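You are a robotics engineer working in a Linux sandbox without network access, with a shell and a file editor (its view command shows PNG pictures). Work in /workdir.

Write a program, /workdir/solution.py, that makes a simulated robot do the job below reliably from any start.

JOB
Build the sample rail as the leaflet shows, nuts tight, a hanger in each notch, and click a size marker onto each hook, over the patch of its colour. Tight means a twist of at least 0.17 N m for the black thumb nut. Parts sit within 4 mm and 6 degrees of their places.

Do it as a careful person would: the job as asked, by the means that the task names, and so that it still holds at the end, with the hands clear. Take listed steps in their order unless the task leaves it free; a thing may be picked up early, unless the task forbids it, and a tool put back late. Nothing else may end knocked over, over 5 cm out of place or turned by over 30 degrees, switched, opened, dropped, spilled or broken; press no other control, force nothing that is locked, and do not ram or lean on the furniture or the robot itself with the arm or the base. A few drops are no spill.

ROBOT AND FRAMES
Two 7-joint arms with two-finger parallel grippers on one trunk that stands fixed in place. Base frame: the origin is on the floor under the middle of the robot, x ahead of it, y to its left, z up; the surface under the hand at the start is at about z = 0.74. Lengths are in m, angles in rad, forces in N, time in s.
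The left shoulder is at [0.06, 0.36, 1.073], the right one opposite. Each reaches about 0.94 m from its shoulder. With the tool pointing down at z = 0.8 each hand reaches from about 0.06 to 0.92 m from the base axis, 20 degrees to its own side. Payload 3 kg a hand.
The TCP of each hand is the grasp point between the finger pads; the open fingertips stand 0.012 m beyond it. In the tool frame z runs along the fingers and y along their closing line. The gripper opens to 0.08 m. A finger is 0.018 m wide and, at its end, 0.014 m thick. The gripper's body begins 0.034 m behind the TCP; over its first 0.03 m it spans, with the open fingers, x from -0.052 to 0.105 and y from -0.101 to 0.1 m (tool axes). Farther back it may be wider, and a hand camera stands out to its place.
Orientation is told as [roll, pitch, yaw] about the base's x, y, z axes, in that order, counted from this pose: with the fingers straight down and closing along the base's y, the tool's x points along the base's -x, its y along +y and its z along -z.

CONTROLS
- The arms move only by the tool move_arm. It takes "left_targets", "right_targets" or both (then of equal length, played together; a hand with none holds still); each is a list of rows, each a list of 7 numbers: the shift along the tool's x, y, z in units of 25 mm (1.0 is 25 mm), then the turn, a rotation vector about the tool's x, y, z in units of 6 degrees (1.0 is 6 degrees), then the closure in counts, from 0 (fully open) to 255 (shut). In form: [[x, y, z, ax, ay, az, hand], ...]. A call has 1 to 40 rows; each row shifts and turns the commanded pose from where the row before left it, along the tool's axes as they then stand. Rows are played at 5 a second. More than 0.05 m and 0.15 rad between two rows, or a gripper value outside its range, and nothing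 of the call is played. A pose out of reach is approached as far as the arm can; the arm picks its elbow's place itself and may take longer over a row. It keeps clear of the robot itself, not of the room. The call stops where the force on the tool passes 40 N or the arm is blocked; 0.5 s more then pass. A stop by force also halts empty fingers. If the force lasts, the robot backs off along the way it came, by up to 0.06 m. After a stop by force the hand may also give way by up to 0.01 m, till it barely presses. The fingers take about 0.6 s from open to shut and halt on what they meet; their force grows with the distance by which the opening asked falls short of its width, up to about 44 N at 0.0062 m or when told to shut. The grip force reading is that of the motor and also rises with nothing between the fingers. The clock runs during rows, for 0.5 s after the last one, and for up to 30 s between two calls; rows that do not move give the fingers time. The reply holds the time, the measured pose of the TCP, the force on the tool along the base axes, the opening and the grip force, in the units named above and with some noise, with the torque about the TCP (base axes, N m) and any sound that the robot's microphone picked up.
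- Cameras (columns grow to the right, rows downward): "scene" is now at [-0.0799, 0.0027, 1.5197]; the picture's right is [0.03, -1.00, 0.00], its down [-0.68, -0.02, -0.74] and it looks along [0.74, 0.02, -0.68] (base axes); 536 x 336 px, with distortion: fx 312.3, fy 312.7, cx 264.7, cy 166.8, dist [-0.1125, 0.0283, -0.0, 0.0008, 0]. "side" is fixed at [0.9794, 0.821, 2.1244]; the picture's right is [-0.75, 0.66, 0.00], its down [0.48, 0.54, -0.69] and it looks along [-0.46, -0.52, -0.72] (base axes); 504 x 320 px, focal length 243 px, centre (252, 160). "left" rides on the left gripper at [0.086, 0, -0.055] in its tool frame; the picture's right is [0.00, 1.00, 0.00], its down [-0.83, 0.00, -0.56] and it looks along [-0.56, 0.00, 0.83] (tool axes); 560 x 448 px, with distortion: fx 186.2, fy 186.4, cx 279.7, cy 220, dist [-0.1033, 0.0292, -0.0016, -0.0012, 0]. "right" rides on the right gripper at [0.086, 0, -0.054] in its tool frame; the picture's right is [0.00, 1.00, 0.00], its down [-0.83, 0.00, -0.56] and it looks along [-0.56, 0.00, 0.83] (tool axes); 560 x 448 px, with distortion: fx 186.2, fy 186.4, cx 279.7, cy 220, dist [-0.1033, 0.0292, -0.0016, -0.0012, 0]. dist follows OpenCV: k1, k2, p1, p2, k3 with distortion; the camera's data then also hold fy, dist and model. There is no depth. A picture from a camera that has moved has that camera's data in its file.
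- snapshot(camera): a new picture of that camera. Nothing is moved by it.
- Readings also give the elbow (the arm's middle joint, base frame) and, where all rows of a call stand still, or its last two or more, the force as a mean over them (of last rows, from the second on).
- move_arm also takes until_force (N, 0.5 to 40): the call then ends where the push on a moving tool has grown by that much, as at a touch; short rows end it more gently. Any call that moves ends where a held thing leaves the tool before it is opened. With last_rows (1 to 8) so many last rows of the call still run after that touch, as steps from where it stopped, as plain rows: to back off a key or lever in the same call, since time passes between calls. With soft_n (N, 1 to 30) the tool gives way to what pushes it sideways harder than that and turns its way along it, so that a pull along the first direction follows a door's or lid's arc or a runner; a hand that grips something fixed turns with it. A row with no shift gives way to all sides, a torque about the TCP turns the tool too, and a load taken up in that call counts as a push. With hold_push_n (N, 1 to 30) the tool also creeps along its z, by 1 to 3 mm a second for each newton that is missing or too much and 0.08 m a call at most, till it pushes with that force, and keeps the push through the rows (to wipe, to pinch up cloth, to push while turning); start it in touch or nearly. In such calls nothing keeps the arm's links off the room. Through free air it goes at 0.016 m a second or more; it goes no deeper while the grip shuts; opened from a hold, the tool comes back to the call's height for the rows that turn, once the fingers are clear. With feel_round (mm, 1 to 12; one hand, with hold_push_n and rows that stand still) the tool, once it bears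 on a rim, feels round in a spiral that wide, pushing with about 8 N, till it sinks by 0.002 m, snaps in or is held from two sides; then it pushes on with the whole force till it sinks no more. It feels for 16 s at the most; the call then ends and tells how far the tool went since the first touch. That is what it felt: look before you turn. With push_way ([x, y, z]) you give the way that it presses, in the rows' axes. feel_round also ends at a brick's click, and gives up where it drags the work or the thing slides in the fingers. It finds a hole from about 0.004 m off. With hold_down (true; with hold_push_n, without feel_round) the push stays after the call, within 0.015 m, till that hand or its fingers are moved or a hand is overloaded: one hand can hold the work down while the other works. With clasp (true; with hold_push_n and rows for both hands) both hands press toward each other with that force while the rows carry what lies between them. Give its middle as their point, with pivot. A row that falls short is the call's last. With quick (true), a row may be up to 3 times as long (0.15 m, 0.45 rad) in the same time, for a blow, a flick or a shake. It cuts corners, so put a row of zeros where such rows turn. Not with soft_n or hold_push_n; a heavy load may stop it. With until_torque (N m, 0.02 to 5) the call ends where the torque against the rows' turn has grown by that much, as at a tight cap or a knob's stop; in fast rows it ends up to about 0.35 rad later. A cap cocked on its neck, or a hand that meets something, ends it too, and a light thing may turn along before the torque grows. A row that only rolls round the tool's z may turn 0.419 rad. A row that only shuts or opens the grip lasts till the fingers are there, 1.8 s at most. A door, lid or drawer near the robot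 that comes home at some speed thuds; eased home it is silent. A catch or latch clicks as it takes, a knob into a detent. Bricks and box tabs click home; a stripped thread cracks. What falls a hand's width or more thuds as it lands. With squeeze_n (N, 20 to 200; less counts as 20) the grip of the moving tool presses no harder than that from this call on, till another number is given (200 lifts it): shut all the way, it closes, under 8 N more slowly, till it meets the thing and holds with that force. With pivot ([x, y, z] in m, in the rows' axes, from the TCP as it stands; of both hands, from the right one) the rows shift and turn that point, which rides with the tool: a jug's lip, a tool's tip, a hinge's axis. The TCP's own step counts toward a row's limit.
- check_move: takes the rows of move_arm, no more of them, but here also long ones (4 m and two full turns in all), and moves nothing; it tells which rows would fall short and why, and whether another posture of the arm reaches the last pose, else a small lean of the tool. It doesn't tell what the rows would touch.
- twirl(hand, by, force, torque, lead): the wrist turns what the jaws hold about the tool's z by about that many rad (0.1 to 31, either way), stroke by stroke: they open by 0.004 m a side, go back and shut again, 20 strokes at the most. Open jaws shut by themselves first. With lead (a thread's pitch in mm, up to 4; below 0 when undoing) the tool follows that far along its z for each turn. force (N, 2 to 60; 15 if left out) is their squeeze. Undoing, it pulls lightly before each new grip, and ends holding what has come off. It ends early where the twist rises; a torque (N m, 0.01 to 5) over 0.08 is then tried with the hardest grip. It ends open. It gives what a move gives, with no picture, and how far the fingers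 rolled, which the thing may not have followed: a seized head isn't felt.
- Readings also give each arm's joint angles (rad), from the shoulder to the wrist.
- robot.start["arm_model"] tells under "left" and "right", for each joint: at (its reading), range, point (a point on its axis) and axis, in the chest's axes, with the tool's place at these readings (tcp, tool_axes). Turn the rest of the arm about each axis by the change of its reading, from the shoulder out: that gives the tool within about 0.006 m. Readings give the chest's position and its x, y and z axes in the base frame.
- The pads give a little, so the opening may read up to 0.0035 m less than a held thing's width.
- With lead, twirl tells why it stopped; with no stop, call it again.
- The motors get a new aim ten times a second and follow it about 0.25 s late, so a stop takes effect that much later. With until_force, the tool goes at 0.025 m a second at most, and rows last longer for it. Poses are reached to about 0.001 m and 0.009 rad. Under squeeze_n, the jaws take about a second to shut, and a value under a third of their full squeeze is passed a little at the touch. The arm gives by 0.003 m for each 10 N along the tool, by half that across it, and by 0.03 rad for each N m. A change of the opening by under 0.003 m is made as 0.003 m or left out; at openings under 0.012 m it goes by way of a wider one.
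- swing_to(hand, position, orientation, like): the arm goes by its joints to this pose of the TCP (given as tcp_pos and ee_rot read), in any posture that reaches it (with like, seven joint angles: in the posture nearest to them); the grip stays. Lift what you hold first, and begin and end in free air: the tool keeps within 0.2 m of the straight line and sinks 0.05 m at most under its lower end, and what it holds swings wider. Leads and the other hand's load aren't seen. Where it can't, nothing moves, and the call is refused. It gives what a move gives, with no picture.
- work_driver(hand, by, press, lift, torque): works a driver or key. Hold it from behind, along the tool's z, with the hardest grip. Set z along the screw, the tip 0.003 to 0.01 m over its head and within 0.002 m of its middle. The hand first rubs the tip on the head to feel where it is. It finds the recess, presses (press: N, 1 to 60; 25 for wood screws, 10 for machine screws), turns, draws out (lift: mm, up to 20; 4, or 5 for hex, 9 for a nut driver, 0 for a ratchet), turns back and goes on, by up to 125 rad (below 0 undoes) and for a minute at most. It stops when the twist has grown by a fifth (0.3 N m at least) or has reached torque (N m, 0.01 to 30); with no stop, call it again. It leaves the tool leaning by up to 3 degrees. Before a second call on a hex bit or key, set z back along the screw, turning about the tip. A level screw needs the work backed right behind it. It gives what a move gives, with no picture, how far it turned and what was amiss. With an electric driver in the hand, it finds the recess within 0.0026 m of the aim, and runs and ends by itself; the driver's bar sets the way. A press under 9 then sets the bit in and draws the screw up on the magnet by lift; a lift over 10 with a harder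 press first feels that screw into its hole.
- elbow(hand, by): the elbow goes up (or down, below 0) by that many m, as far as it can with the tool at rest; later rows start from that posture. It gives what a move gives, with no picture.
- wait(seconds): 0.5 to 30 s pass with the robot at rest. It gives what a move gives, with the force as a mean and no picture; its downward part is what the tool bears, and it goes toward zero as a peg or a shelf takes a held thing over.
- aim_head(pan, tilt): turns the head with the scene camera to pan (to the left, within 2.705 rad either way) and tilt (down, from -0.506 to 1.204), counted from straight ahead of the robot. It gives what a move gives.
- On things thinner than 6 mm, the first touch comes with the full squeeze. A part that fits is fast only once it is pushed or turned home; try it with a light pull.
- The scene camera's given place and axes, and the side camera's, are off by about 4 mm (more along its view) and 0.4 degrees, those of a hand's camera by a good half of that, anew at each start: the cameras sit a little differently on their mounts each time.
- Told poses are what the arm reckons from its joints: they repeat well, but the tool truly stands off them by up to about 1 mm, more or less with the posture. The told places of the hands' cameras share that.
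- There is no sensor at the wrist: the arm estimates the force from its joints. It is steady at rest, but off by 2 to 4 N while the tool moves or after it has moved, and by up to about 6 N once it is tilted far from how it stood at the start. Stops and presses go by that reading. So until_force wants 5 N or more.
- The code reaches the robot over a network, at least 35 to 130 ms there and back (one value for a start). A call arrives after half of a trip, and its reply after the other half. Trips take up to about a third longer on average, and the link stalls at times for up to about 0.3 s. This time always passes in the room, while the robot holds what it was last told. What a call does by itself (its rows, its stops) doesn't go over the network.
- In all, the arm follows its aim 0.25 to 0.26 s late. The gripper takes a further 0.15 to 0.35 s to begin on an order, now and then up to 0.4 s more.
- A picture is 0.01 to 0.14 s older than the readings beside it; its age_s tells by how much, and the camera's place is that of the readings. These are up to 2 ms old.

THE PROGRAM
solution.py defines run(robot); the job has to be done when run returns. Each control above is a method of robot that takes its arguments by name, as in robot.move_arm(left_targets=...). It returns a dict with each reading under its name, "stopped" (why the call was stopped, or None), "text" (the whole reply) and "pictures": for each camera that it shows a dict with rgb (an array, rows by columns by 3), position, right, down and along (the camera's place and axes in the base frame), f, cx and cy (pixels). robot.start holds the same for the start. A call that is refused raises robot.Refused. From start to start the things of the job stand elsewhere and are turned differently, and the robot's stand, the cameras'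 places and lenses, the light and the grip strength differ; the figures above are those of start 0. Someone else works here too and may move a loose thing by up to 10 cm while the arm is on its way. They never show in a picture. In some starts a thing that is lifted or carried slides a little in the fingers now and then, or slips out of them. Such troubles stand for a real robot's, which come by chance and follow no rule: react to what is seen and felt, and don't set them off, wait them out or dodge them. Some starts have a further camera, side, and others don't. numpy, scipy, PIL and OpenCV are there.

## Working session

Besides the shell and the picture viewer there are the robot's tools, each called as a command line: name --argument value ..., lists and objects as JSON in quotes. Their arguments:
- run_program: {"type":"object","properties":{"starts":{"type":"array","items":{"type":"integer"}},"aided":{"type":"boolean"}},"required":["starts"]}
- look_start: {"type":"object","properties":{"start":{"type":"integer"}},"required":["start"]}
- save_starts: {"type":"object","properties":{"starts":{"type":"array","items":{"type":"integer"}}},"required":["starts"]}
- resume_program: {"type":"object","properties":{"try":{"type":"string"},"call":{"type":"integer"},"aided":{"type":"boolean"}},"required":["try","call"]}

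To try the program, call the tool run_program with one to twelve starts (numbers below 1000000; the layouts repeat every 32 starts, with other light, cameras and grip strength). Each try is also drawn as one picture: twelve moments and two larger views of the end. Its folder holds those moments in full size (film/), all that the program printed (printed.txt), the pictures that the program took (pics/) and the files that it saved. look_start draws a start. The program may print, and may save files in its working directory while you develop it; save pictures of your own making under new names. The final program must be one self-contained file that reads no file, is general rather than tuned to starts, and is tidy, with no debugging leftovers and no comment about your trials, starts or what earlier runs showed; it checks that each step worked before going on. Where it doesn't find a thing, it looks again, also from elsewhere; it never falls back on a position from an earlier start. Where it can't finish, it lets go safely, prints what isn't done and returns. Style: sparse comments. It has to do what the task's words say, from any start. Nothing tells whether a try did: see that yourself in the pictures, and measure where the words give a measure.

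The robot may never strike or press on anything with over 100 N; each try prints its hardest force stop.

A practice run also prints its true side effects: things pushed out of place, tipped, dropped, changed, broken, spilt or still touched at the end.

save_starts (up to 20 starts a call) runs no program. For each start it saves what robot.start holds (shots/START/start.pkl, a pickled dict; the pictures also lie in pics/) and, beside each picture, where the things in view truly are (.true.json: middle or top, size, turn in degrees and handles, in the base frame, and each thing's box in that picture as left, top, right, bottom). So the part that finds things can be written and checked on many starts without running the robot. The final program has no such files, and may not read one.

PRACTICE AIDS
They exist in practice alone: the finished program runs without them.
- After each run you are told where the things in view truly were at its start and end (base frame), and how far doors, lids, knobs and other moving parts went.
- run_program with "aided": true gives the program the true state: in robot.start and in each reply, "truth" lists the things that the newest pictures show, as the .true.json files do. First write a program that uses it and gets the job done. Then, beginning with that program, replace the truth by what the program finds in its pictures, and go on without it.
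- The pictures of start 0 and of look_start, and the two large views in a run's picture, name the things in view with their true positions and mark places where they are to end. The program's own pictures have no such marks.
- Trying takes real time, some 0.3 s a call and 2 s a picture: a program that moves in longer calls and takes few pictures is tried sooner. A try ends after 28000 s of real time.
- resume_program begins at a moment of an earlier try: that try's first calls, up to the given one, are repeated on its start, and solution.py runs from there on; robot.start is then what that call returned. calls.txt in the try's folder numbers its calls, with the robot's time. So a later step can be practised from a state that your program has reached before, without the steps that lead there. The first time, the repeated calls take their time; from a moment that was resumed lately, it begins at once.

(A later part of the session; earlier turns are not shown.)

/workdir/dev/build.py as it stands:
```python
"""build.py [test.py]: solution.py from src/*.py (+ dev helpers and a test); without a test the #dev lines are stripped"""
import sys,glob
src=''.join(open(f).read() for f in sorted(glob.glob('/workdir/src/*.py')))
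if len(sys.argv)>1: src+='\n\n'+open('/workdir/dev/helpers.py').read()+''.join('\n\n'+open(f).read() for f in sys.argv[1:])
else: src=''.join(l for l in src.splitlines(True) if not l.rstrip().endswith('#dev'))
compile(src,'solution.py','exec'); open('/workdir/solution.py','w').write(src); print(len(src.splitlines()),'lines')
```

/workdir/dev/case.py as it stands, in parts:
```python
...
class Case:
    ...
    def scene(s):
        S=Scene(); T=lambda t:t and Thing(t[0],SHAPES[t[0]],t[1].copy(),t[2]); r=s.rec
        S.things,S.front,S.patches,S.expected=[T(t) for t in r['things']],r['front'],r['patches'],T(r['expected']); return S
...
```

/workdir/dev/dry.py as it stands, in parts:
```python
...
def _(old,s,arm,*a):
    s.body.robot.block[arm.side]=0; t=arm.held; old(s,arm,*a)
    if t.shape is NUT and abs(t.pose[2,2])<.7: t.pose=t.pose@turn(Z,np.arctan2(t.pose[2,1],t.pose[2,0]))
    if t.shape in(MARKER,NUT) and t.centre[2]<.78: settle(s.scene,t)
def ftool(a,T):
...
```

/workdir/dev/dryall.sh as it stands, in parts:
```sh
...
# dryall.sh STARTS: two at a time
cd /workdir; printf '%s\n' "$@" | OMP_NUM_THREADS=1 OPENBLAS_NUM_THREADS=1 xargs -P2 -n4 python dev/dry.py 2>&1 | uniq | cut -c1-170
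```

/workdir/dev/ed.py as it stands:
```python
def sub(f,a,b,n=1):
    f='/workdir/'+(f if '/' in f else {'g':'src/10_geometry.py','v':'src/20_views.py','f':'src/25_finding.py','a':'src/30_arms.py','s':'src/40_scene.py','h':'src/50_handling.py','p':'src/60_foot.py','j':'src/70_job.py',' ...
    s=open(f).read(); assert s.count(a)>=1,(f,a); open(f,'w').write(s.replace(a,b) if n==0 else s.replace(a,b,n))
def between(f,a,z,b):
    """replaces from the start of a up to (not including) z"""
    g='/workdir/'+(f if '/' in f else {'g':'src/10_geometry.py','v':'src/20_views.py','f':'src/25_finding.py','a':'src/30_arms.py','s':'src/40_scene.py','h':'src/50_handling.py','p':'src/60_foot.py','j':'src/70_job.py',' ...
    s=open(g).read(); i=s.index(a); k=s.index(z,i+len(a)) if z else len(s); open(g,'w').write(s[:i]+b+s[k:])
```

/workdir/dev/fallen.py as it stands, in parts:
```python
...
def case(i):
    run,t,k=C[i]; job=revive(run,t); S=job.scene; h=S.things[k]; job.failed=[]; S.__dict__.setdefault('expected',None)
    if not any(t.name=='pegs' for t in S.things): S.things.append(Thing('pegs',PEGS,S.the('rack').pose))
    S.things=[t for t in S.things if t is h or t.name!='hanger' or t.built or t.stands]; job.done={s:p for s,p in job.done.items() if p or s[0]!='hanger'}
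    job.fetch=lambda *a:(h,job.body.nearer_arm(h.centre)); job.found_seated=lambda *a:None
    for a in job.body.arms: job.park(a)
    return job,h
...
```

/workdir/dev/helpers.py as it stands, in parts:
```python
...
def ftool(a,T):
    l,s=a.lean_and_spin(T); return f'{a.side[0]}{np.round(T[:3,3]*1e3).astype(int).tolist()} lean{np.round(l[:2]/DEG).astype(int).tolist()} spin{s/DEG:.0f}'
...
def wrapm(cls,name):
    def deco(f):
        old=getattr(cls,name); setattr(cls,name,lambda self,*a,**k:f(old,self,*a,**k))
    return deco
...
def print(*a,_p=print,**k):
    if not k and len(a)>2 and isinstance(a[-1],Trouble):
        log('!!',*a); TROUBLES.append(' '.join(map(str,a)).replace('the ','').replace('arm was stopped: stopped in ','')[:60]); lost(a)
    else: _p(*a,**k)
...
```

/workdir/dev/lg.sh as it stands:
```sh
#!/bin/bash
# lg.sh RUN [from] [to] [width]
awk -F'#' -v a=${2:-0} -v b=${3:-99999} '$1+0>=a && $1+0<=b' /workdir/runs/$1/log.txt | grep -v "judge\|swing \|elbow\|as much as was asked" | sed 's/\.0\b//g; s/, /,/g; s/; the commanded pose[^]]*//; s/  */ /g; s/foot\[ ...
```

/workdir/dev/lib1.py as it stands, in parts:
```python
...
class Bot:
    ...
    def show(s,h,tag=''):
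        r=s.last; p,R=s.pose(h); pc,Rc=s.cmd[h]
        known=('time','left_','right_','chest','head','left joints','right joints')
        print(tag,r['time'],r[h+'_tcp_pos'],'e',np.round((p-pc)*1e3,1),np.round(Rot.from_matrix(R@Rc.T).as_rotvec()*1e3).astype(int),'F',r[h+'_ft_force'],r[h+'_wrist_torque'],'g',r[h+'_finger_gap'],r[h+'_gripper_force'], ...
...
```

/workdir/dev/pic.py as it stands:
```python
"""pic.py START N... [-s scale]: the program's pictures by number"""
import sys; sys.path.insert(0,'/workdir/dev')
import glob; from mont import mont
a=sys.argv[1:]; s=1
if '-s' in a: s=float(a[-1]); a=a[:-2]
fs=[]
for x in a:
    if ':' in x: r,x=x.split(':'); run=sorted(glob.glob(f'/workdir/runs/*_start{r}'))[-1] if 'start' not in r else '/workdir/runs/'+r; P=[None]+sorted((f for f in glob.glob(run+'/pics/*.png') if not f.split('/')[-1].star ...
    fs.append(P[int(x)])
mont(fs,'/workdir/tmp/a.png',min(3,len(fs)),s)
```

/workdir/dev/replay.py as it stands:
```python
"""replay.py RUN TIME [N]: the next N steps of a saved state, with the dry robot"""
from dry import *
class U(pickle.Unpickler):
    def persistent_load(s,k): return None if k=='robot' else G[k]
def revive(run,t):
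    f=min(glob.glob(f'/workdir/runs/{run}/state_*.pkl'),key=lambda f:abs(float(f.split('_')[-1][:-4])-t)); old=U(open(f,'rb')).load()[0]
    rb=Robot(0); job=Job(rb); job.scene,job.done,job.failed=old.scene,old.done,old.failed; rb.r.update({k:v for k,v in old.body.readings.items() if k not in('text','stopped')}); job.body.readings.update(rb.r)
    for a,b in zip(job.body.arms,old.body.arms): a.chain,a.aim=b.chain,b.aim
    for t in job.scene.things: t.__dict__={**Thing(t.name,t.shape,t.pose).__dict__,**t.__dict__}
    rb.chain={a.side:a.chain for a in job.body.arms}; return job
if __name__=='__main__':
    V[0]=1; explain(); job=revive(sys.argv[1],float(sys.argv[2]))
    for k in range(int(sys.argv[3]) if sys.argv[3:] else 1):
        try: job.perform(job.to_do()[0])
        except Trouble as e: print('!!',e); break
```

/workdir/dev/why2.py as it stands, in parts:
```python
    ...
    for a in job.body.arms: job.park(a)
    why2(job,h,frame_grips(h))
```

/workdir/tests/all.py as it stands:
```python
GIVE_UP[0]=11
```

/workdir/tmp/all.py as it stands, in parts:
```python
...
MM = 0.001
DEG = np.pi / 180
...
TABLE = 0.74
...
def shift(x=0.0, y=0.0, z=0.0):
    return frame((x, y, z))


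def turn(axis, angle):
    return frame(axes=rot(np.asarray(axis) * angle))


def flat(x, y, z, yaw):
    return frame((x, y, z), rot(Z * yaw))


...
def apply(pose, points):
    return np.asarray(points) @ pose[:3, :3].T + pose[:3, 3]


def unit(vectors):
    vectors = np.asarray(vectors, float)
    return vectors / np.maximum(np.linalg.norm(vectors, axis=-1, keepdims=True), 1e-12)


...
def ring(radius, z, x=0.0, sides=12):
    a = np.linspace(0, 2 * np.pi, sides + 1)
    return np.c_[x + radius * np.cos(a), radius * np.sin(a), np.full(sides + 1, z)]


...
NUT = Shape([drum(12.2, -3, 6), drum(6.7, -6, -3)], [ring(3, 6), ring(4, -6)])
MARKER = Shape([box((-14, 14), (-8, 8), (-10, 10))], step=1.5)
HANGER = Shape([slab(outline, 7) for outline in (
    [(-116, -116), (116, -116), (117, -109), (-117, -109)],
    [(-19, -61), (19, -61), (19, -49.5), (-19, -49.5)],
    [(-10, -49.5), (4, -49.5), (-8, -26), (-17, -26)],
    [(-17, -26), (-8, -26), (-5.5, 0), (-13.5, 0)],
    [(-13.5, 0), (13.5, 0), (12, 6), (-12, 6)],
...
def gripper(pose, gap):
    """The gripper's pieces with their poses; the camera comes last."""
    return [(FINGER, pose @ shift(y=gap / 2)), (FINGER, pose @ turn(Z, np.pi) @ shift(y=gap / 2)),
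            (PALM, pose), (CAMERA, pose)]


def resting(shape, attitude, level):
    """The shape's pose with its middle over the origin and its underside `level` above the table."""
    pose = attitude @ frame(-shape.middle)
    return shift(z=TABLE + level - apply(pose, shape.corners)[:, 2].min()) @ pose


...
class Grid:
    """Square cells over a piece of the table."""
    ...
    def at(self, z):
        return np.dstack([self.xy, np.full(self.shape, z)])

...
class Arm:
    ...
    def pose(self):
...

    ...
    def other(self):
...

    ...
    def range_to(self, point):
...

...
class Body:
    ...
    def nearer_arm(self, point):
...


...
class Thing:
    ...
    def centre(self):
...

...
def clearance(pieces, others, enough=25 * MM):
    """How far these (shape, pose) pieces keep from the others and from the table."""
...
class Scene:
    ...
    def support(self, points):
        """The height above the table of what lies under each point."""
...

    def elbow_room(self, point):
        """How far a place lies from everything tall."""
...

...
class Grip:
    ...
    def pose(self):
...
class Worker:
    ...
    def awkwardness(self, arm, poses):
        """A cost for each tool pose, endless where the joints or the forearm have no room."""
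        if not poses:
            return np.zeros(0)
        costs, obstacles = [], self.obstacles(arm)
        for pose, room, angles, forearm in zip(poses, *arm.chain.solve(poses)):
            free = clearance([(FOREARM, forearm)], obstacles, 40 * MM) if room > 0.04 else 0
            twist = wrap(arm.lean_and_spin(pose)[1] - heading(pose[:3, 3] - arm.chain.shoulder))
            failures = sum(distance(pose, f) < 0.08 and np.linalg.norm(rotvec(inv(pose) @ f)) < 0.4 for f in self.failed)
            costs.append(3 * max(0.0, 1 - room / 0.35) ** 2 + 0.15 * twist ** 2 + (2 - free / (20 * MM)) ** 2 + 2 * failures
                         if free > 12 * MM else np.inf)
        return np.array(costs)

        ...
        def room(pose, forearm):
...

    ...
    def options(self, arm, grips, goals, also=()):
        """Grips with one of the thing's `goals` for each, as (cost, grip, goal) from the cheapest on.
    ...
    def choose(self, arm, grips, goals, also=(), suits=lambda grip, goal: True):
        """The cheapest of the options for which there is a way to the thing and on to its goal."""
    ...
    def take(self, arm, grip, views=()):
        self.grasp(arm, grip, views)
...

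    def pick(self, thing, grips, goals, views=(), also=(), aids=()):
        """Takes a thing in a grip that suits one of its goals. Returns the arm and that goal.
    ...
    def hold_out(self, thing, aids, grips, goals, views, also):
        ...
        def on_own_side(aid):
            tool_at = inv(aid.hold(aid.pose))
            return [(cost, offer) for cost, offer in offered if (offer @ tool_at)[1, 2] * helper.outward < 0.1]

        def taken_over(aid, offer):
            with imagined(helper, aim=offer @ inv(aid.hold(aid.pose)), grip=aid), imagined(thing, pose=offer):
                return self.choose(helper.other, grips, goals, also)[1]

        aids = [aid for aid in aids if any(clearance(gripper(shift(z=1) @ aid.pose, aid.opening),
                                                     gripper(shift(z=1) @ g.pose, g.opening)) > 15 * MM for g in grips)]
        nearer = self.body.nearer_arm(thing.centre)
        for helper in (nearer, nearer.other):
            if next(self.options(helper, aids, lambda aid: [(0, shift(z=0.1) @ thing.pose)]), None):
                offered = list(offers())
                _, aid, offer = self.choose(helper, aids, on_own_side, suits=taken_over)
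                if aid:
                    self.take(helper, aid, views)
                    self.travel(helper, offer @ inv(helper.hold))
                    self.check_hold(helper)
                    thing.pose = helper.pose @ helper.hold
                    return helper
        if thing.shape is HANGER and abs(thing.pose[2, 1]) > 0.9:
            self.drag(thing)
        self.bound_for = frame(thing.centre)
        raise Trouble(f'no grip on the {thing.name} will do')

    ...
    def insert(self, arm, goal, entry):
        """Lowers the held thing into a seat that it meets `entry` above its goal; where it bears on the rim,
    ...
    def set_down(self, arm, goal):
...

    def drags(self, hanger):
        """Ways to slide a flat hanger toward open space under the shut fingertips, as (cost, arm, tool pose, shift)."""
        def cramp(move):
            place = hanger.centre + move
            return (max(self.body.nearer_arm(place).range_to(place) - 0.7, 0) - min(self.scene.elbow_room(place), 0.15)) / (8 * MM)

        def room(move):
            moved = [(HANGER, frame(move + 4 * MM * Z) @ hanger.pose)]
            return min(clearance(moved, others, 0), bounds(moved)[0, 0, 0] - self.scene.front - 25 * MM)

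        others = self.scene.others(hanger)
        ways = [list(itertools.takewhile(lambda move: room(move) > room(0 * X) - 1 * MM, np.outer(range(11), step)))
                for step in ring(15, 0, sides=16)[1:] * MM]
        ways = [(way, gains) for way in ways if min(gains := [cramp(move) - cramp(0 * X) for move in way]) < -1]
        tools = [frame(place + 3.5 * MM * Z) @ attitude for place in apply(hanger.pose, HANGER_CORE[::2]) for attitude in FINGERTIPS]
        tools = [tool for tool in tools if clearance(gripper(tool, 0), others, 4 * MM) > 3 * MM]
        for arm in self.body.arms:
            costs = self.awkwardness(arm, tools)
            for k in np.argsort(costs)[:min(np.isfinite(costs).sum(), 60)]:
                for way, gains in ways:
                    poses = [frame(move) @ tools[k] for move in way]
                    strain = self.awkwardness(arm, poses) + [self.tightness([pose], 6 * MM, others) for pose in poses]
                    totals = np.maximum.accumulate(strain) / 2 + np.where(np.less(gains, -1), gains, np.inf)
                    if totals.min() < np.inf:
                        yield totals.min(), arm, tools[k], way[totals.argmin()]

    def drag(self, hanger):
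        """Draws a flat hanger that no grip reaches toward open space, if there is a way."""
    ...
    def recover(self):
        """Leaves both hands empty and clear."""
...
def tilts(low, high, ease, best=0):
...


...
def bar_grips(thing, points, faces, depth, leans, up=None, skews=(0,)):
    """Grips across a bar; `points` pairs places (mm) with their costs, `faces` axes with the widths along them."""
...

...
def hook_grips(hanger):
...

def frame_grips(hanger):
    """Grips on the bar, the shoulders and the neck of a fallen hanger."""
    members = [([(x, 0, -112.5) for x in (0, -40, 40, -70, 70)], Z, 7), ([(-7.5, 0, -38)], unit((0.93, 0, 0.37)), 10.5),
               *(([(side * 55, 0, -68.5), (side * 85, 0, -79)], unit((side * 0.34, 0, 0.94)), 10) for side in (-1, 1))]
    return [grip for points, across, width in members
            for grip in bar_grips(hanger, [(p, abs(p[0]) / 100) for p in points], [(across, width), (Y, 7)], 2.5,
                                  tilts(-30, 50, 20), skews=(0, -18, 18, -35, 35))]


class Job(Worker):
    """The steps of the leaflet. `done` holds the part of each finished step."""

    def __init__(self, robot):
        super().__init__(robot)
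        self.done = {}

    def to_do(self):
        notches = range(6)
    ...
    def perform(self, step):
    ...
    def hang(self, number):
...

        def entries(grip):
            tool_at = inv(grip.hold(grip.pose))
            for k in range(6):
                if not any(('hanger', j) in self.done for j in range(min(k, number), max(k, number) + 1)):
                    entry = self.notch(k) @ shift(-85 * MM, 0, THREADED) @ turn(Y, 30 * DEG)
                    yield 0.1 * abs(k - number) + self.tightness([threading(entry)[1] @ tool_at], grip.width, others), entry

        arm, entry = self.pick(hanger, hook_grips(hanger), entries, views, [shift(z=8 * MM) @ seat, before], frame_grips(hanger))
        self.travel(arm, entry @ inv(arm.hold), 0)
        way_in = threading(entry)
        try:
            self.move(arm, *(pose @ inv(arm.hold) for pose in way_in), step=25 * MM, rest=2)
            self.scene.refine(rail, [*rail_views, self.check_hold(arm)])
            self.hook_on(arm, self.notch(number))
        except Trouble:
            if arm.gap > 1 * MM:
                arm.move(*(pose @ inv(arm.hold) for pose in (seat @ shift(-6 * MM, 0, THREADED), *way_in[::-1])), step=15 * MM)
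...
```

```bash
cd /workdir/dev; python - <<'E'
from ed import *
between('j','def frame_grips(hanger):','class Job','''def frame_grips(hanger, scene):
    """Grips on the bar, the shoulders and the neck of a fallen hanger, as deep as what lies under it allows."""
    def depth(point):
        place = apply(hanger.pose, np.multiply(point, MM))
        return np.clip((place[2] - TABLE - scene.support(place + ring(24, 0) * MM).max()) / MM - 3, 2.5, 6)

    members = [([(x, 0, -112.5) for x in (0, -40, 40, -70, 70)], Z, 7), ([(-7.5, 0, -38)], unit((0.93, 0, 0.37)), 10.5),
               *(([(side * 55, 0, -69), (side * 85, 0, -79.5)], unit((side * 0.34, 0, 0.94)), 10) for side in (-1, 1))]
    return [grip for points, across, width in members for point in points
            for grip in bar_grips(hanger, [(point, abs(point[0]) / 100)], [(across, width), (Y, 7)], depth(point),
                                  tilts(-30, 50, 20), skews=(0, -18, 18, -35, 35))]


''')
sub('j','''        arm, entry = self.pick(hanger, hook_grips(hanger), entries, views, [shift(z=8 * MM) @ seat, before], frame_grips(hanger))''','''        arm, entry = self.pick(hanger, hook_grips(hanger), entries, views, [shift(z=8 * MM) @ seat, before],
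                               frame_grips(hanger, self.scene))''')
sub('h','''        aids = [aid for aid in aids if any(clearance(gripper(shift(z=1) @ aid.pose, aid.opening),
                                                     gripper(shift(z=1) @ g.pose, g.opening)) > 15 * MM for g in grips)]
''','''        apart = [aid for aid in aids if any(clearance(gripper(shift(z=1) @ aid.pose, aid.opening),
                                                      gripper(shift(z=1) @ g.pose, g.opening)) > 15 * MM for g in grips)]
''')
sub('h','self.options(helper, aids, lambda','self.options(helper, apart, lambda')
sub('h','self.choose(helper, aids, on_own_side','self.choose(helper, apart, on_own_side')
sub('h','''        if thing.shape is HANGER and abs(thing.pose[2, 1]) > 0.9:
            self.drag(thing)
''','''        if thing.shape is HANGER and not thing.stands:
            self.draw_out(thing, aids, views)
''')
between('h','    def drags(self, hanger):','        def room(move)','''    def cramp(self, place):
        """A cost for how far out and how near to tall things a place lies."""
        return (max(self.body.nearer_arm(place).range_to(place) - 0.7, 0) - min(self.scene.elbow_room(place), 0.15)) / (8 * MM)

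    def draw_out(self, hanger, grips, views):
        """Lays a fallen hanger down in the open, or drags it that way if no grip reaches it."""
        others, places = self.scene.others(hanger), []
        spots = Grid((self.scene.front + 0.1, -0.45), (0.8, 0.55), 0.04).at(TABLE).reshape(-1, 3)
        for spot, yaw in itertools.product(sorted(spots, key=self.cramp)[:20], range(0, 360, 60)):
            level = flat(*spot[:2], 0, yaw * DEG) @ resting(HANGER, turn(X, np.sign(hanger.pose[2, 1]) * 90 * DEG), 0)
            lifts = [lift for lift in np.arange(3, 30, 8) * MM if clearance([(HANGER, shift(z=lift) @ level)], others) > 0]
            places += [(self.cramp(spot) + 100 * lift, shift(z=lift) @ level) for lift in lifts[:1]]
        for arm in self.body.arms:
            _, grip, place = self.choose(arm, grips, lambda grip: places)
            if grip:
                self.take(arm, grip, views)
                return self.set_down(arm, place)
        return self.drag(hanger) if abs(hanger.pose[2, 1]) > 0.9 else None

    def drags(self, hanger):
        """Ways to slide a flat hanger toward open space under the shut fingertips, as (cost, arm, tool pose, shift)."""
''')
sub('h','''        ways = [(way, gains) for way in ways if min(gains := [cramp(move) - cramp(0 * X) for move in way]) < -1]
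''','''        ways = [(way, np.array([self.cramp(hanger.centre + move) for move in way]) - self.cramp(hanger.centre)) for way in ways]
        ways = [(way, gains) for way, gains in ways if gains.min() < -1]
''')
sub('h','np.where(np.less(gains, -1), gains, np.inf)','np.where(gains < -1, gains, np.inf)')
sub('dev/dry.py',"    if t.shape in(MARKER,NUT) and t.centre[2]<.78","    if t.shape is HANGER and t.centre[2]<.78: t.pose=shift(z=-.003)@t.pose\n    if t.shape in(MARKER,NUT) and t.centre[2]<.78")
E
sed -i 's/frame_grips(h)/frame_grips(h,job.scene)/' why2.py why3.py fmap.py
(python fallen.py 31 6 0:6 7:14 > ../tmp/f1.txt 2>&1 &  python fallen.py 30 14:30 > ../tmp/f2.txt 2>&1; wait); cat ../tmp/f1.txt ../tmp/f2.txt | sed 's/  */ /g'
```

```text
Still running in the background as job /tmp/bash_jobs.1000/977b6dc0a1f5 (pid 7805).
```

```bash
cd /workdir; cat tmp/f1.txt tmp/f2.txt | sed 's/  */ /g; s/\. / /g; s/\.\]/]/g' | cut -c1-170
```

```text
31 430 n4 [161 159 749] yaw-153 tilt84 !! the right hand cannot take the hanger over l[ -8 -38]t40s0 drag[-169 369] l[ 55 -69]t0s0 cpu37 
6 205 n2 [135 -73 750] yaw169 tilt93 !! the left hand cannot take the hanger over drag[-29 -69] r[ -8 -38]t40s-18 drag[-122 -335] r[ 70 -112]t0s0 cpu72 
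0 192 n0 [107 51 749] yaw-128 tilt91 ok l[ 85 -80]t40s0 r[0 0]t-10s0 cpu58 
1 193 n1 [ 99 151 753] yaw4 tilt90 ok l[ -70 -112]t0s18 r[0 0]t0s0 cpu33 
2 193 n1 [127 -37 749] yaw149 tilt94 ok drag[ 0 135] l[ -8 -38]t-20s-18 r[0 0]t0s0 cpu55 
3 203 n1 [116 -61 751] yaw148 tilt93 ok drag[ 0 -150] r[ 0 -112]t-10s0 l[0 0]t0s0 cpu121 
4 203 n1 [ 88 207 772] yaw-18 tilt89 ok l[-85 -80]t-20s0 r[0 0]t0s0 cpu27 
5 205 n1 [156 215 756] yaw26 tilt100 ok l[ -40 -112]t-20s0 r[0 0]t0s0 cpu30 
7 205 n2 [ 56 172 773] yaw89 tilt73 ok l[ 40 -112]t-20s0 r[0 0]t0s0 cpu33 
8 207 n5 [ 75 145 757] yaw136 tilt94 ok l[ 85 -80]t-30s0 r[0 0]t-10s0 cpu29 
9 210 n0 [ 84 -91 750] yaw138 tilt88 ok drag[ 57 139] l[ 70 -112]t10s18 r[0 0]t0s0 cpu81 
10 210 n3 [ 27 200 751] yaw85 tilt89 ok l[ 0 -112]t-30s0 r[0 0]t0s0 cpu25 
11 211 n2 [ 50 80 754] yaw97 tilt83 ok l[ 85 -80]t-30s0 r[0 0]t0s0 cpu32 
12 211 n5 [ 51 101 757] yaw114 tilt93 ok l[ 85 -80]t-20s0 r[0 0]t0s0 cpu26 
13 215 n0 [ 91 -113 752] yaw136 tilt89 ok r[ 70 -112]t-20s0 l[0 0]t0s0 cpu26 
30 430 n4 [152 136 759] yaw-169 tilt80 !! the right hand cannot take the hanger over l[ -8 -38]t30s18 drag[-159 391] l[ 55 -69]t0s0 cpu44 
14 215 n1 [ 44 171 769] yaw56 tilt87 ok drag[30 0] l[ 0 -112]t-20s0 r[0 0]t0s0 cpu191 
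15 216 n2 [ 54 86 757] yaw91 tilt85 ok l[ 85 -80]t-20s0 r[0 0]t0s0 cpu34 
16 216 n5 [148 304 771] yaw12 tilt90 ok l[ 0 -112]t0s0 r[0 0]t0s0 cpu26 
17 250 n2 [ 76 176 757] yaw76 tilt94 ok l[ 0 -112]t-20s0 r[0 0]t0s0 cpu25 
18 250 n4 [ 22 204 753] yaw97 tilt89 ok l[ 0 -112]t-30s0 r[0 0]t0s0 cpu22 
19 250 n5 [ 85 333 771] yaw-6 tilt89 ok l[ 0 -112]t0s0 r[0 0]t0s0 cpu22 
20 328 n4 [ 58 181 768] yaw100 tilt74 ok l[ 55 -69]t-20s0 r[0 0]t-10s0 cpu35 
21 330 n3 [ 60 293 770] yaw3 tilt90 ok l[-85 -80]t-20s0 r[0 0]t0s0 cpu26 
22 335 n0 [157 172 758] yaw-0 tilt103 ok l[ -40 -112]t-30s0 r[0 0]t0s0 cpu27 
23 335 n0 [ 60 193 761] yaw-3 tilt95 ok l[-85 -80]t0s0 r[0 0]t0s0 cpu30 
24 335 n0 [ 99 165 757] yaw-7 tilt100 ok l[ -70 -112]t30s0 r[0 0]t0s0 cpu28 
25 335 n3 [107 63 748] yaw134 tilt88 ok l[ -40 -112]t-20s-35 r[0 0]t0s0 cpu38 
26 335 n3 [ 79 258 774] yaw78 tilt69 ok l[-55 -69]t-10s0 r[0 0]t0s0 cpu34 
27 342 n4 [ 57 136 756] yaw107 tilt93 ok l[ 70 -112]t-30s0 r[0 0]t-10s0 cpu31 
28 347 n2 [ 73 114 752] yaw-131 tilt88 ok l[ 40 -112]t-20s0 r[0 0]t0s0 cpu30 
29 429 n0 [102 -21 751] yaw126 tilt87 ok drag[ 46 111] l[ 40 -112]t-20s-18 r[0 0]t0s0 cpu59 
```

```bash
cd /workdir/dev; sed -n 1,94p ../src/10_geometry.py | grep -v "^$"; cat > ../tmp/w.py <<'E'
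import sys; sys.path.insert(0,'/workdir/dev')
from fallen import *
job,h=case(31); step=next(s for s in job.to_do() if s[0]=='hanger')
try: job.perform(step)
except Trouble as e: print(e); job.recover()
@wrapm(Worker,'choose')
def _(old,s,arm,*a,**k):
    r=old(s,arm,*a,**k); print(arm.side,r[0],show(h.pose),ftool(arm.other,arm.other.aim),r[1] and ftool(arm,r[1].pose)); return r
job.perform(step)
E
python ../tmp/w.py 2>&1 | grep -v "^  " | tail
```

```text
"""Builds the sample rail: foot, posts, notched rail, thumb nuts, hangers and size markers."""
import collections
import contextlib
import copy
import heapq
import itertools
import cv2
import numpy as np
from scipy import fft, ndimage, signal
from scipy.optimize import linear_sum_assignment
from scipy.spatial import ConvexHull
from scipy.spatial.transform import Rotation
MM = 0.001
DEG = np.pi / 180
X, Y, Z = np.eye(3)
TOOL_DOWN = np.diag([-1.0, 1.0, -1.0])
TABLE = 0.74
class Trouble(Exception):
    """A step did not work."""
class Missing(Trouble):
    def __init__(self, thing):
        super().__init__(f'the {thing.name} is not where it should be')
        self.thing = thing
@contextlib.contextmanager
def imagined(subject, **state):
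    """Lets plans be tried as if an arm or a thing were in another state."""
    real = {name: getattr(subject, name) for name in state}
    vars(subject).update(state)
    try:
        yield
    finally:
        vars(subject).update(real)
# ---------------------------------------------------------------- poses (4 x 4 matrices)
def rot(vector):
    return cv2.Rodrigues(np.asarray(vector, float))[0]
def rotvec(matrix):
    return Rotation.from_matrix(matrix[:3, :3]).as_rotvec()
def frame(place=(0, 0, 0), axes=np.eye(3)):
    pose = np.eye(4)
    pose[:3, :3], pose[:3, 3] = axes, place
    return pose
def shift(x=0.0, y=0.0, z=0.0):
    return frame((x, y, z))
def turn(axis, angle):
    return frame(axes=rot(np.asarray(axis) * angle))
def flat(x, y, z, yaw):
    return frame((x, y, z), rot(Z * yaw))
def inv(pose):
    return frame(-pose[:3, :3].T @ pose[:3, 3], pose[:3, :3].T)
def apply(pose, points):
    return np.asarray(points) @ pose[:3, :3].T + pose[:3, 3]
def unit(vectors):
    vectors = np.asarray(vectors, float)
    return vectors / np.maximum(np.linalg.norm(vectors, axis=-1, keepdims=True), 1e-12)
def wrap(angle, period=2 * np.pi):
    return (angle + period / 2) % period - period / 2
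def heading(vector):
    return np.arctan2(vector[1], vector[0])
def angle_between(a, b):
    return np.arccos(np.clip(unit(a) @ unit(b), -1, 1))
no grip on the hanger will do
left inf [647.8 561.5 743.5] [ 90.   0. 180.] r[450, -500, 1080] lean[0, 0] spin0 None
right inf [647.8 561.5 743.5] [ 90.   0. 180.] l[648, 510, 844] lean[0, 0] spin-21 None
right 2.7685331006217675 [ 620.  150. 1100.] [-90.   0. 180.] l[565, 219, 1090] lean[0, 0] spin-20 r[620, 140, 1100] lean[90, 0] spin-0
left 6.587007186574805 [647.8 561.5 743.5] [ 90.   0. 180.] r[450, -500, 1080] lean[0, 0] spin0 l[593, 492, 753] lean[0, 0] spin20
right inf [ 651.4  236.9 1081. ] [ 89.9  -0.  140.2] l[565, 219, 1090] lean[0, 0] spin-20 None
Traceback (most recent call last):
sv.Trouble: the right hand cannot take the hanger over
```

```bash
cd /workdir/dev; python - <<'E'
from ed import *
sub('h','obstacles, 40 * MM) if room > 0.04 else 0','obstacles, 40 * MM) if room > 0.04 and pose[2, 2] < 0.5 else 0')
E
(python fallen.py 31 6 0 4 > ../tmp/f1.txt 2>&1 &  python fallen.py 30 5 7 8 26 > ../tmp/f2.txt 2>&1; wait); cat ../tmp/f1.txt ../tmp/f2.txt | sed 's/  */ /g; s/\. / /g; s/\.\]/]/g' | cut -c1-170; cd ..; dev/lg.sh 038_start419 1520 1570 200
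```

```text
31 430 n4 [161 159 749] yaw-153 tilt84 ok l[ -8 -38]t40s0 drag[-169 369] l[ 55 -69]t0s0 r[0 0]t0s0 cpu35 
6 205 n2 [135 -73 750] yaw169 tilt93 ok drag[-29 -69] r[ -8 -38]t40s-18 drag[-122 -335] r[ 55 -69]t0s0 l[0 0]t10s0 cpu67 
0 192 n0 [107 51 749] yaw-128 tilt91 ok l[ 85 -80]t40s0 r[0 0]t-10s0 cpu53 
4 203 n1 [ 88 207 772] yaw-18 tilt89 ok l[-85 -80]t-20s0 r[0 0]t0s0 cpu26 
30 430 n4 [152 136 759] yaw-169 tilt80 ok l[ -8 -38]t30s18 drag[-159 391] l[ 55 -69]t0s0 r[0 0]t0s0 cpu41 
5 205 n1 [156 215 756] yaw26 tilt100 ok l[ -40 -112]t-20s0 r[0 0]t0s0 cpu29 
7 205 n2 [ 56 172 773] yaw89 tilt73 ok l[ 40 -112]t-20s0 r[0 0]t0s0 cpu31 
8 207 n5 [ 75 145 757] yaw136 tilt94 ok l[ 85 -80]t-30s0 r[0 0]t-10s0 cpu29 
26 335 n3 [ 79 258 774] yaw78 tilt69 ok l[-55 -69]t-10s0 r[0 0]t0s0 cpu34 
1524#670p136 ['heard: snap'] [[-4.5,-1.6,18.2]]
1525#671p136 press 19 [ 0.1 -0.8 2.3] [-2.3 0.3 -0.3] heard: snap
1529#675p137 refine 1 s0.84 c0.6 red [683.4,4.3,940.1] y-178.8 t2
1530#676p137 == marker 3 cpu160 [-0.2,-0.2]
1539#680p139 refit 2 s0.70 c1 purple [724.8,-356.2,758] y-179.9 t0
1539#680p139 refit 2 s0.77 c0.2 green [728.3,-400.6,753.4] y153.8 t119.8
1549#684p141 refit 2 s0.72 hanger [679.4,45.8,871.5] y-179.1 t0.6
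1557#687p142 refine 3 s0.70 c1 purple [724.5,-355.7,758] y-179.8 t0
1562#691p142 !! marker 3 - the purple is not between the pads
```

```bash
cd /workdir; grep -n "passed its limit" runs/038*/log.txt | cut -c1-220; dev/lg.sh 038_start419 1562 1660 200;  dev/lg.sh 038_start428 1550 1640 200; cd dev; python pic.py 038_start419:142 038_start419:150 038_start428:138
```

```text
runs/038_start419/log.txt:256:1772#801p169    ['stopped in row 1 (right hand): the force on the tool passed its limit at 55 N (the readings are from after the stop); the commanded pose is now the measured one'] [[-1.6, 0
1562#691p142 !! marker 3 - the purple is not between the pads
1586#705p147 survey 0.597  purp[805,-357,759] blue[944,-289,753] gree[730,-401,750]
1594#706p147 == marker 3 cpu173 [-0.2,-0.3]
1603#710p149 refit 2 s0.64 c1 purple [804.7,-357.7,758] y-179.9 t0
1613#714p151 refit 2 s0.74 hanger [679.3,46,871.5] y-179.1 t0.6
1620#717p152 refine 3 s0.70 c1 purple [804.8,-357.7,758] y179.9 t0
1624#720p152 grasp gap15.9 26.3 r[805,-358,764] lean[0,0] spin-0
1625#721p152 picked [-0. -1. -0.] [0. 0. 0.] tilt0 -> r[680,46,944] lean[0,0] spin1 cpu1.1
1630#723p153 hold [0.75 0.71] gap15.9 d[0,0,0][0,0,0] purple [678.6,46.1,972.7] y-178.7 t0.1 | before purple [678.6,46.1,972.7]
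1630#723p153 refine 3 s0.76 hanger [679.7,45.9,871.5] y-179.1 t0.5
1634#726p153 insert [0. 0.] [-0.1 -0.3 2.6] [-1.2 -0.7 -1. ] [-0.04 -0.39 -0.05]
1638#730p153 ['heard: snap'] [[-2.3,-3,14.3]]
1639#731p153 press 19 [1.4 0.6 1.4] [-1.1 -0.9 1.1] heard: snap
1642#735p154 refine 1 s0.67 c1 purple [682.7,46,939.6] y-179.6 t0.7
1644#736p154 == marker 4 cpu179 [-0.2,-0.1]
1653#740p156 refit 2 s0.63 c0.2 blue [945.5,-292.6,756] y9.6 t90
1656#742p157 refit 3 s0.54 c0.4 blue [944.6,-292.9,756] y10.2 t90
1552#704p129 refit 2 s0.64 c1 orange [633.5,-310.6,758] y-177.9 t0
1561#708p131 refit 2 s0.62 hanger [667.6,16.7,871.5] y-171.8 t0.9
1568#711p132 refine 3 s0.69 c1 orange [633.4,-310.7,758] y-177.7 t0
1574#715p132 !! marker 1 - the orange is not between the pads
1598#733p137 survey 0.548  oran[683,-288,759] red[816,-320,757] purp[890,-320,758] blue[774,-297,756] gree[729,-305,759]
1608#734p137 == marker 1 cpu177 [0.3,-0.5]
1616#738p139 refit 2 s0.63 c1.1 orange [681.9,-288.1,758] y179.7 t0
1616#738p139 refit 2 s0.61 c0.5 green [728.2,-305.3,758] y-178.6 t0
1626#742p141 refit 2 s0.66 hanger [667.4,16.7,871.5] y-171.7 t0.9
1636#745p142 refine 3 s0.61 c1.1 orange [681.7,-288.2,758] y-179.8 t0
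1640#748p142 grasp gap15.4 34.8 r[682,-288,764] lean[0,0] spin180
```

```bash
cd /workdir; sed -n 250,259p runs/038_start419/log.txt | cut -c1-260; sed -n 797,803p runs/038_start419/calls.txt | cut -c1-200; dev/lg.sh 038_start416 760 960 190
```

```text
1728#776p163   grasp gap27.5 26.6 r[780, -359, 769] lean[33, -22] spin-124
1730#777p163   picked [-1. -0. -0.] [0. 0. 2.] tilt40 -> r[783, -355, 767] lean[-27, -13] spin-64 cpu1.5
1734#779p164   hold [0.83 0.74] gap27.5 d[0.0, 0.0, 0.0][0.0, 0.0, 0.0] blue [787.3, -364.7, 792.3] y-154.1 t20.0 | before blue [787.3, -364.7, 792.3]
1751#791p166   refit 2 s0.69 c1.0 blue [785.5, -360.8, 758.0] y-152.1 t0.0
1762#795p168   refit 2 s0.75  hanger [679.3, 86.1, 871.5] y-178.8 t1.0
1768#798p169   refine 3 s0.71 c1.0 blue [785.7, -360.5, 758.0] y-153.1 t0.0
1772#801p169    ['stopped in row 1 (right hand): the force on the tool passed its limit at 55 N (the readings are from after the stop); the commanded pose is now the measured one'] [[-1.6, 0.2, -1.4]]
1772#801p169   grasp gap15.7 27.3 r[787, -361, 764] lean[0, 0] spin27
1773#802p169    ['stopped in row 3 (right hand): the held thing left the tool; the commanded pose is now the measured one'] [[-1.1, -1.5, -1.8]]
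1773#802p169 !! marker 4 - the right arm was stopped: stopped in row 3 (right hand): the held thing left the tool; the commanded pose is now the measured one
797 1768.5 s move_arm
798 1768.6 s snapshot
799 1769.5 s move_arm
800 1771.5 s move_arm
801 1772.5 s move_arm
802 1773.3 s move_arm
803 1775.4 s wait
769#376p77 refine 3 s0.62 rail [730.5,-136.8,749] y178.6 t90
774#379p77 grasp gap17.5 38.4 r[650,-135,760] lean[-1,-30] spin179
775#380p77 picked [0. 0. 1.] [80. 0. 9.] tilt30 -> r[735,-14,918] lean[78,-44] spin-29 cpu1.2
786#383p78 hold [0.82 0.75] gap17.5 d[0,0,0][0,0,0] rail [704,61.5,963] y-59.1 t0.2 | before rail [704,61.5,963]
793#390p79 hold [0.71 0.44] gap17.5 d[-0.7,-0.7,-0.1][0.6,-1.1,-1.1] rail [706.2,61.5,948.4] y-60.2 t1.2 | before rail [704.2,61.2,950.8]
799#397p80 hold [0.8 0.76] gap17.5 d[0,0,0][0,0,0] rail [706.3,61.5,950.2] y-59.5 t0.1 | before rail [706.3,61.5,950.2]
806#404p81 hold [0.79 0.75] gap17.5 d[0,0,0][0,0,0] rail [701.9,60.7,950.1] y-58.9 t0.2 | before rail [701.9,60.7,950.1]
812#411p82 hold [0.8 0.75] gap17.5 d[0,0,0][0,0,0] rail [704,63.1,950] y-59.2 t0.3 | before rail [704,63.1,950]
818#418p83 hold [0.79 0.73] gap17.5 d[0,0,0][0,0,0] rail [704.4,58.9,949.7] y-59.2 t0.3 | before rail [704.4,58.9,949.7]
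824#425p84 hold [0.79 0.72] gap17.5 d[0,0,0][0,0,0] rail [707.2,60.3,949.8] y-59.5 t0.2 | before rail [707.2,60.3,949.8]
830#432p85 hold [0.77 0.73] gap17.5 d[0,0,0][0,0,0] rail [700.2,60.8,949.6] y-58.9 t0.3 | before rail [700.2,60.8,949.6]
836#439p86 hold [0.79 0.74] gap17.5 d[0,0,0][0,0,0] rail [705.7,62.7,950.5] y-59.3 t0.3 | before rail [705.7,62.7,950.5]
843#446p87 hold [0.77 0.72] gap17.6 d[0,0,0][0,0,0] rail [702,59,950.6] y-59.5 t0.4 | before rail [702,59,950.6]
849#453p88 hold [0.78 0.73] gap17.6 d[0,0,0][0,0,0] rail [705.5,58.2,949.9] y-58.9 t0.1 | before rail [705.5,58.2,949.9]
855#460p89 hold [0.75 0.72] gap17.6 d[0,0,0][0,0,0] rail [701.3,62.2,950.2] y-59 t0.3 | before rail [701.3,62.2,950.2]
855#460p89 !! rail - the rail does not go into its seat
869#464p90 hold [0.66 0.57] gap17.5 d[0,0,0][0,0,0] rail [729.4,-136,778.7] y178.4 t90.4 | before rail [729.4,-136,778.7]
900#483p95 survey 0.549  hang[738,309,813] hang[738,273,812] hang[736,381,812] hang[735,453,812] hang[737,345,812] hang[736,417,812] rail[730,-139,749] yell[898,-314,756] oran[620,-356,758] 
932#484p95 == rail cpu203 [0.1,0.2]
939#488p97 refit 2 s0.57 post [781,-66.4,842.4] y120.1 t0.6
949#493p99 refit 2 s0.72 post [628.2,188.4,842.6] y122.6 t0.1
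```

```bash
cd /workdir; python dev/build.py tests/all.py; python dev/smoke.py 40 | tail -3; df -h /workdir | tail -1; du -sh runs
```

```text
2408 lines
<run_path>.Trouble: move_arm was refused: enough


/dev/vda        252G  6.8G   75G   9% /
4.8G	runs
```

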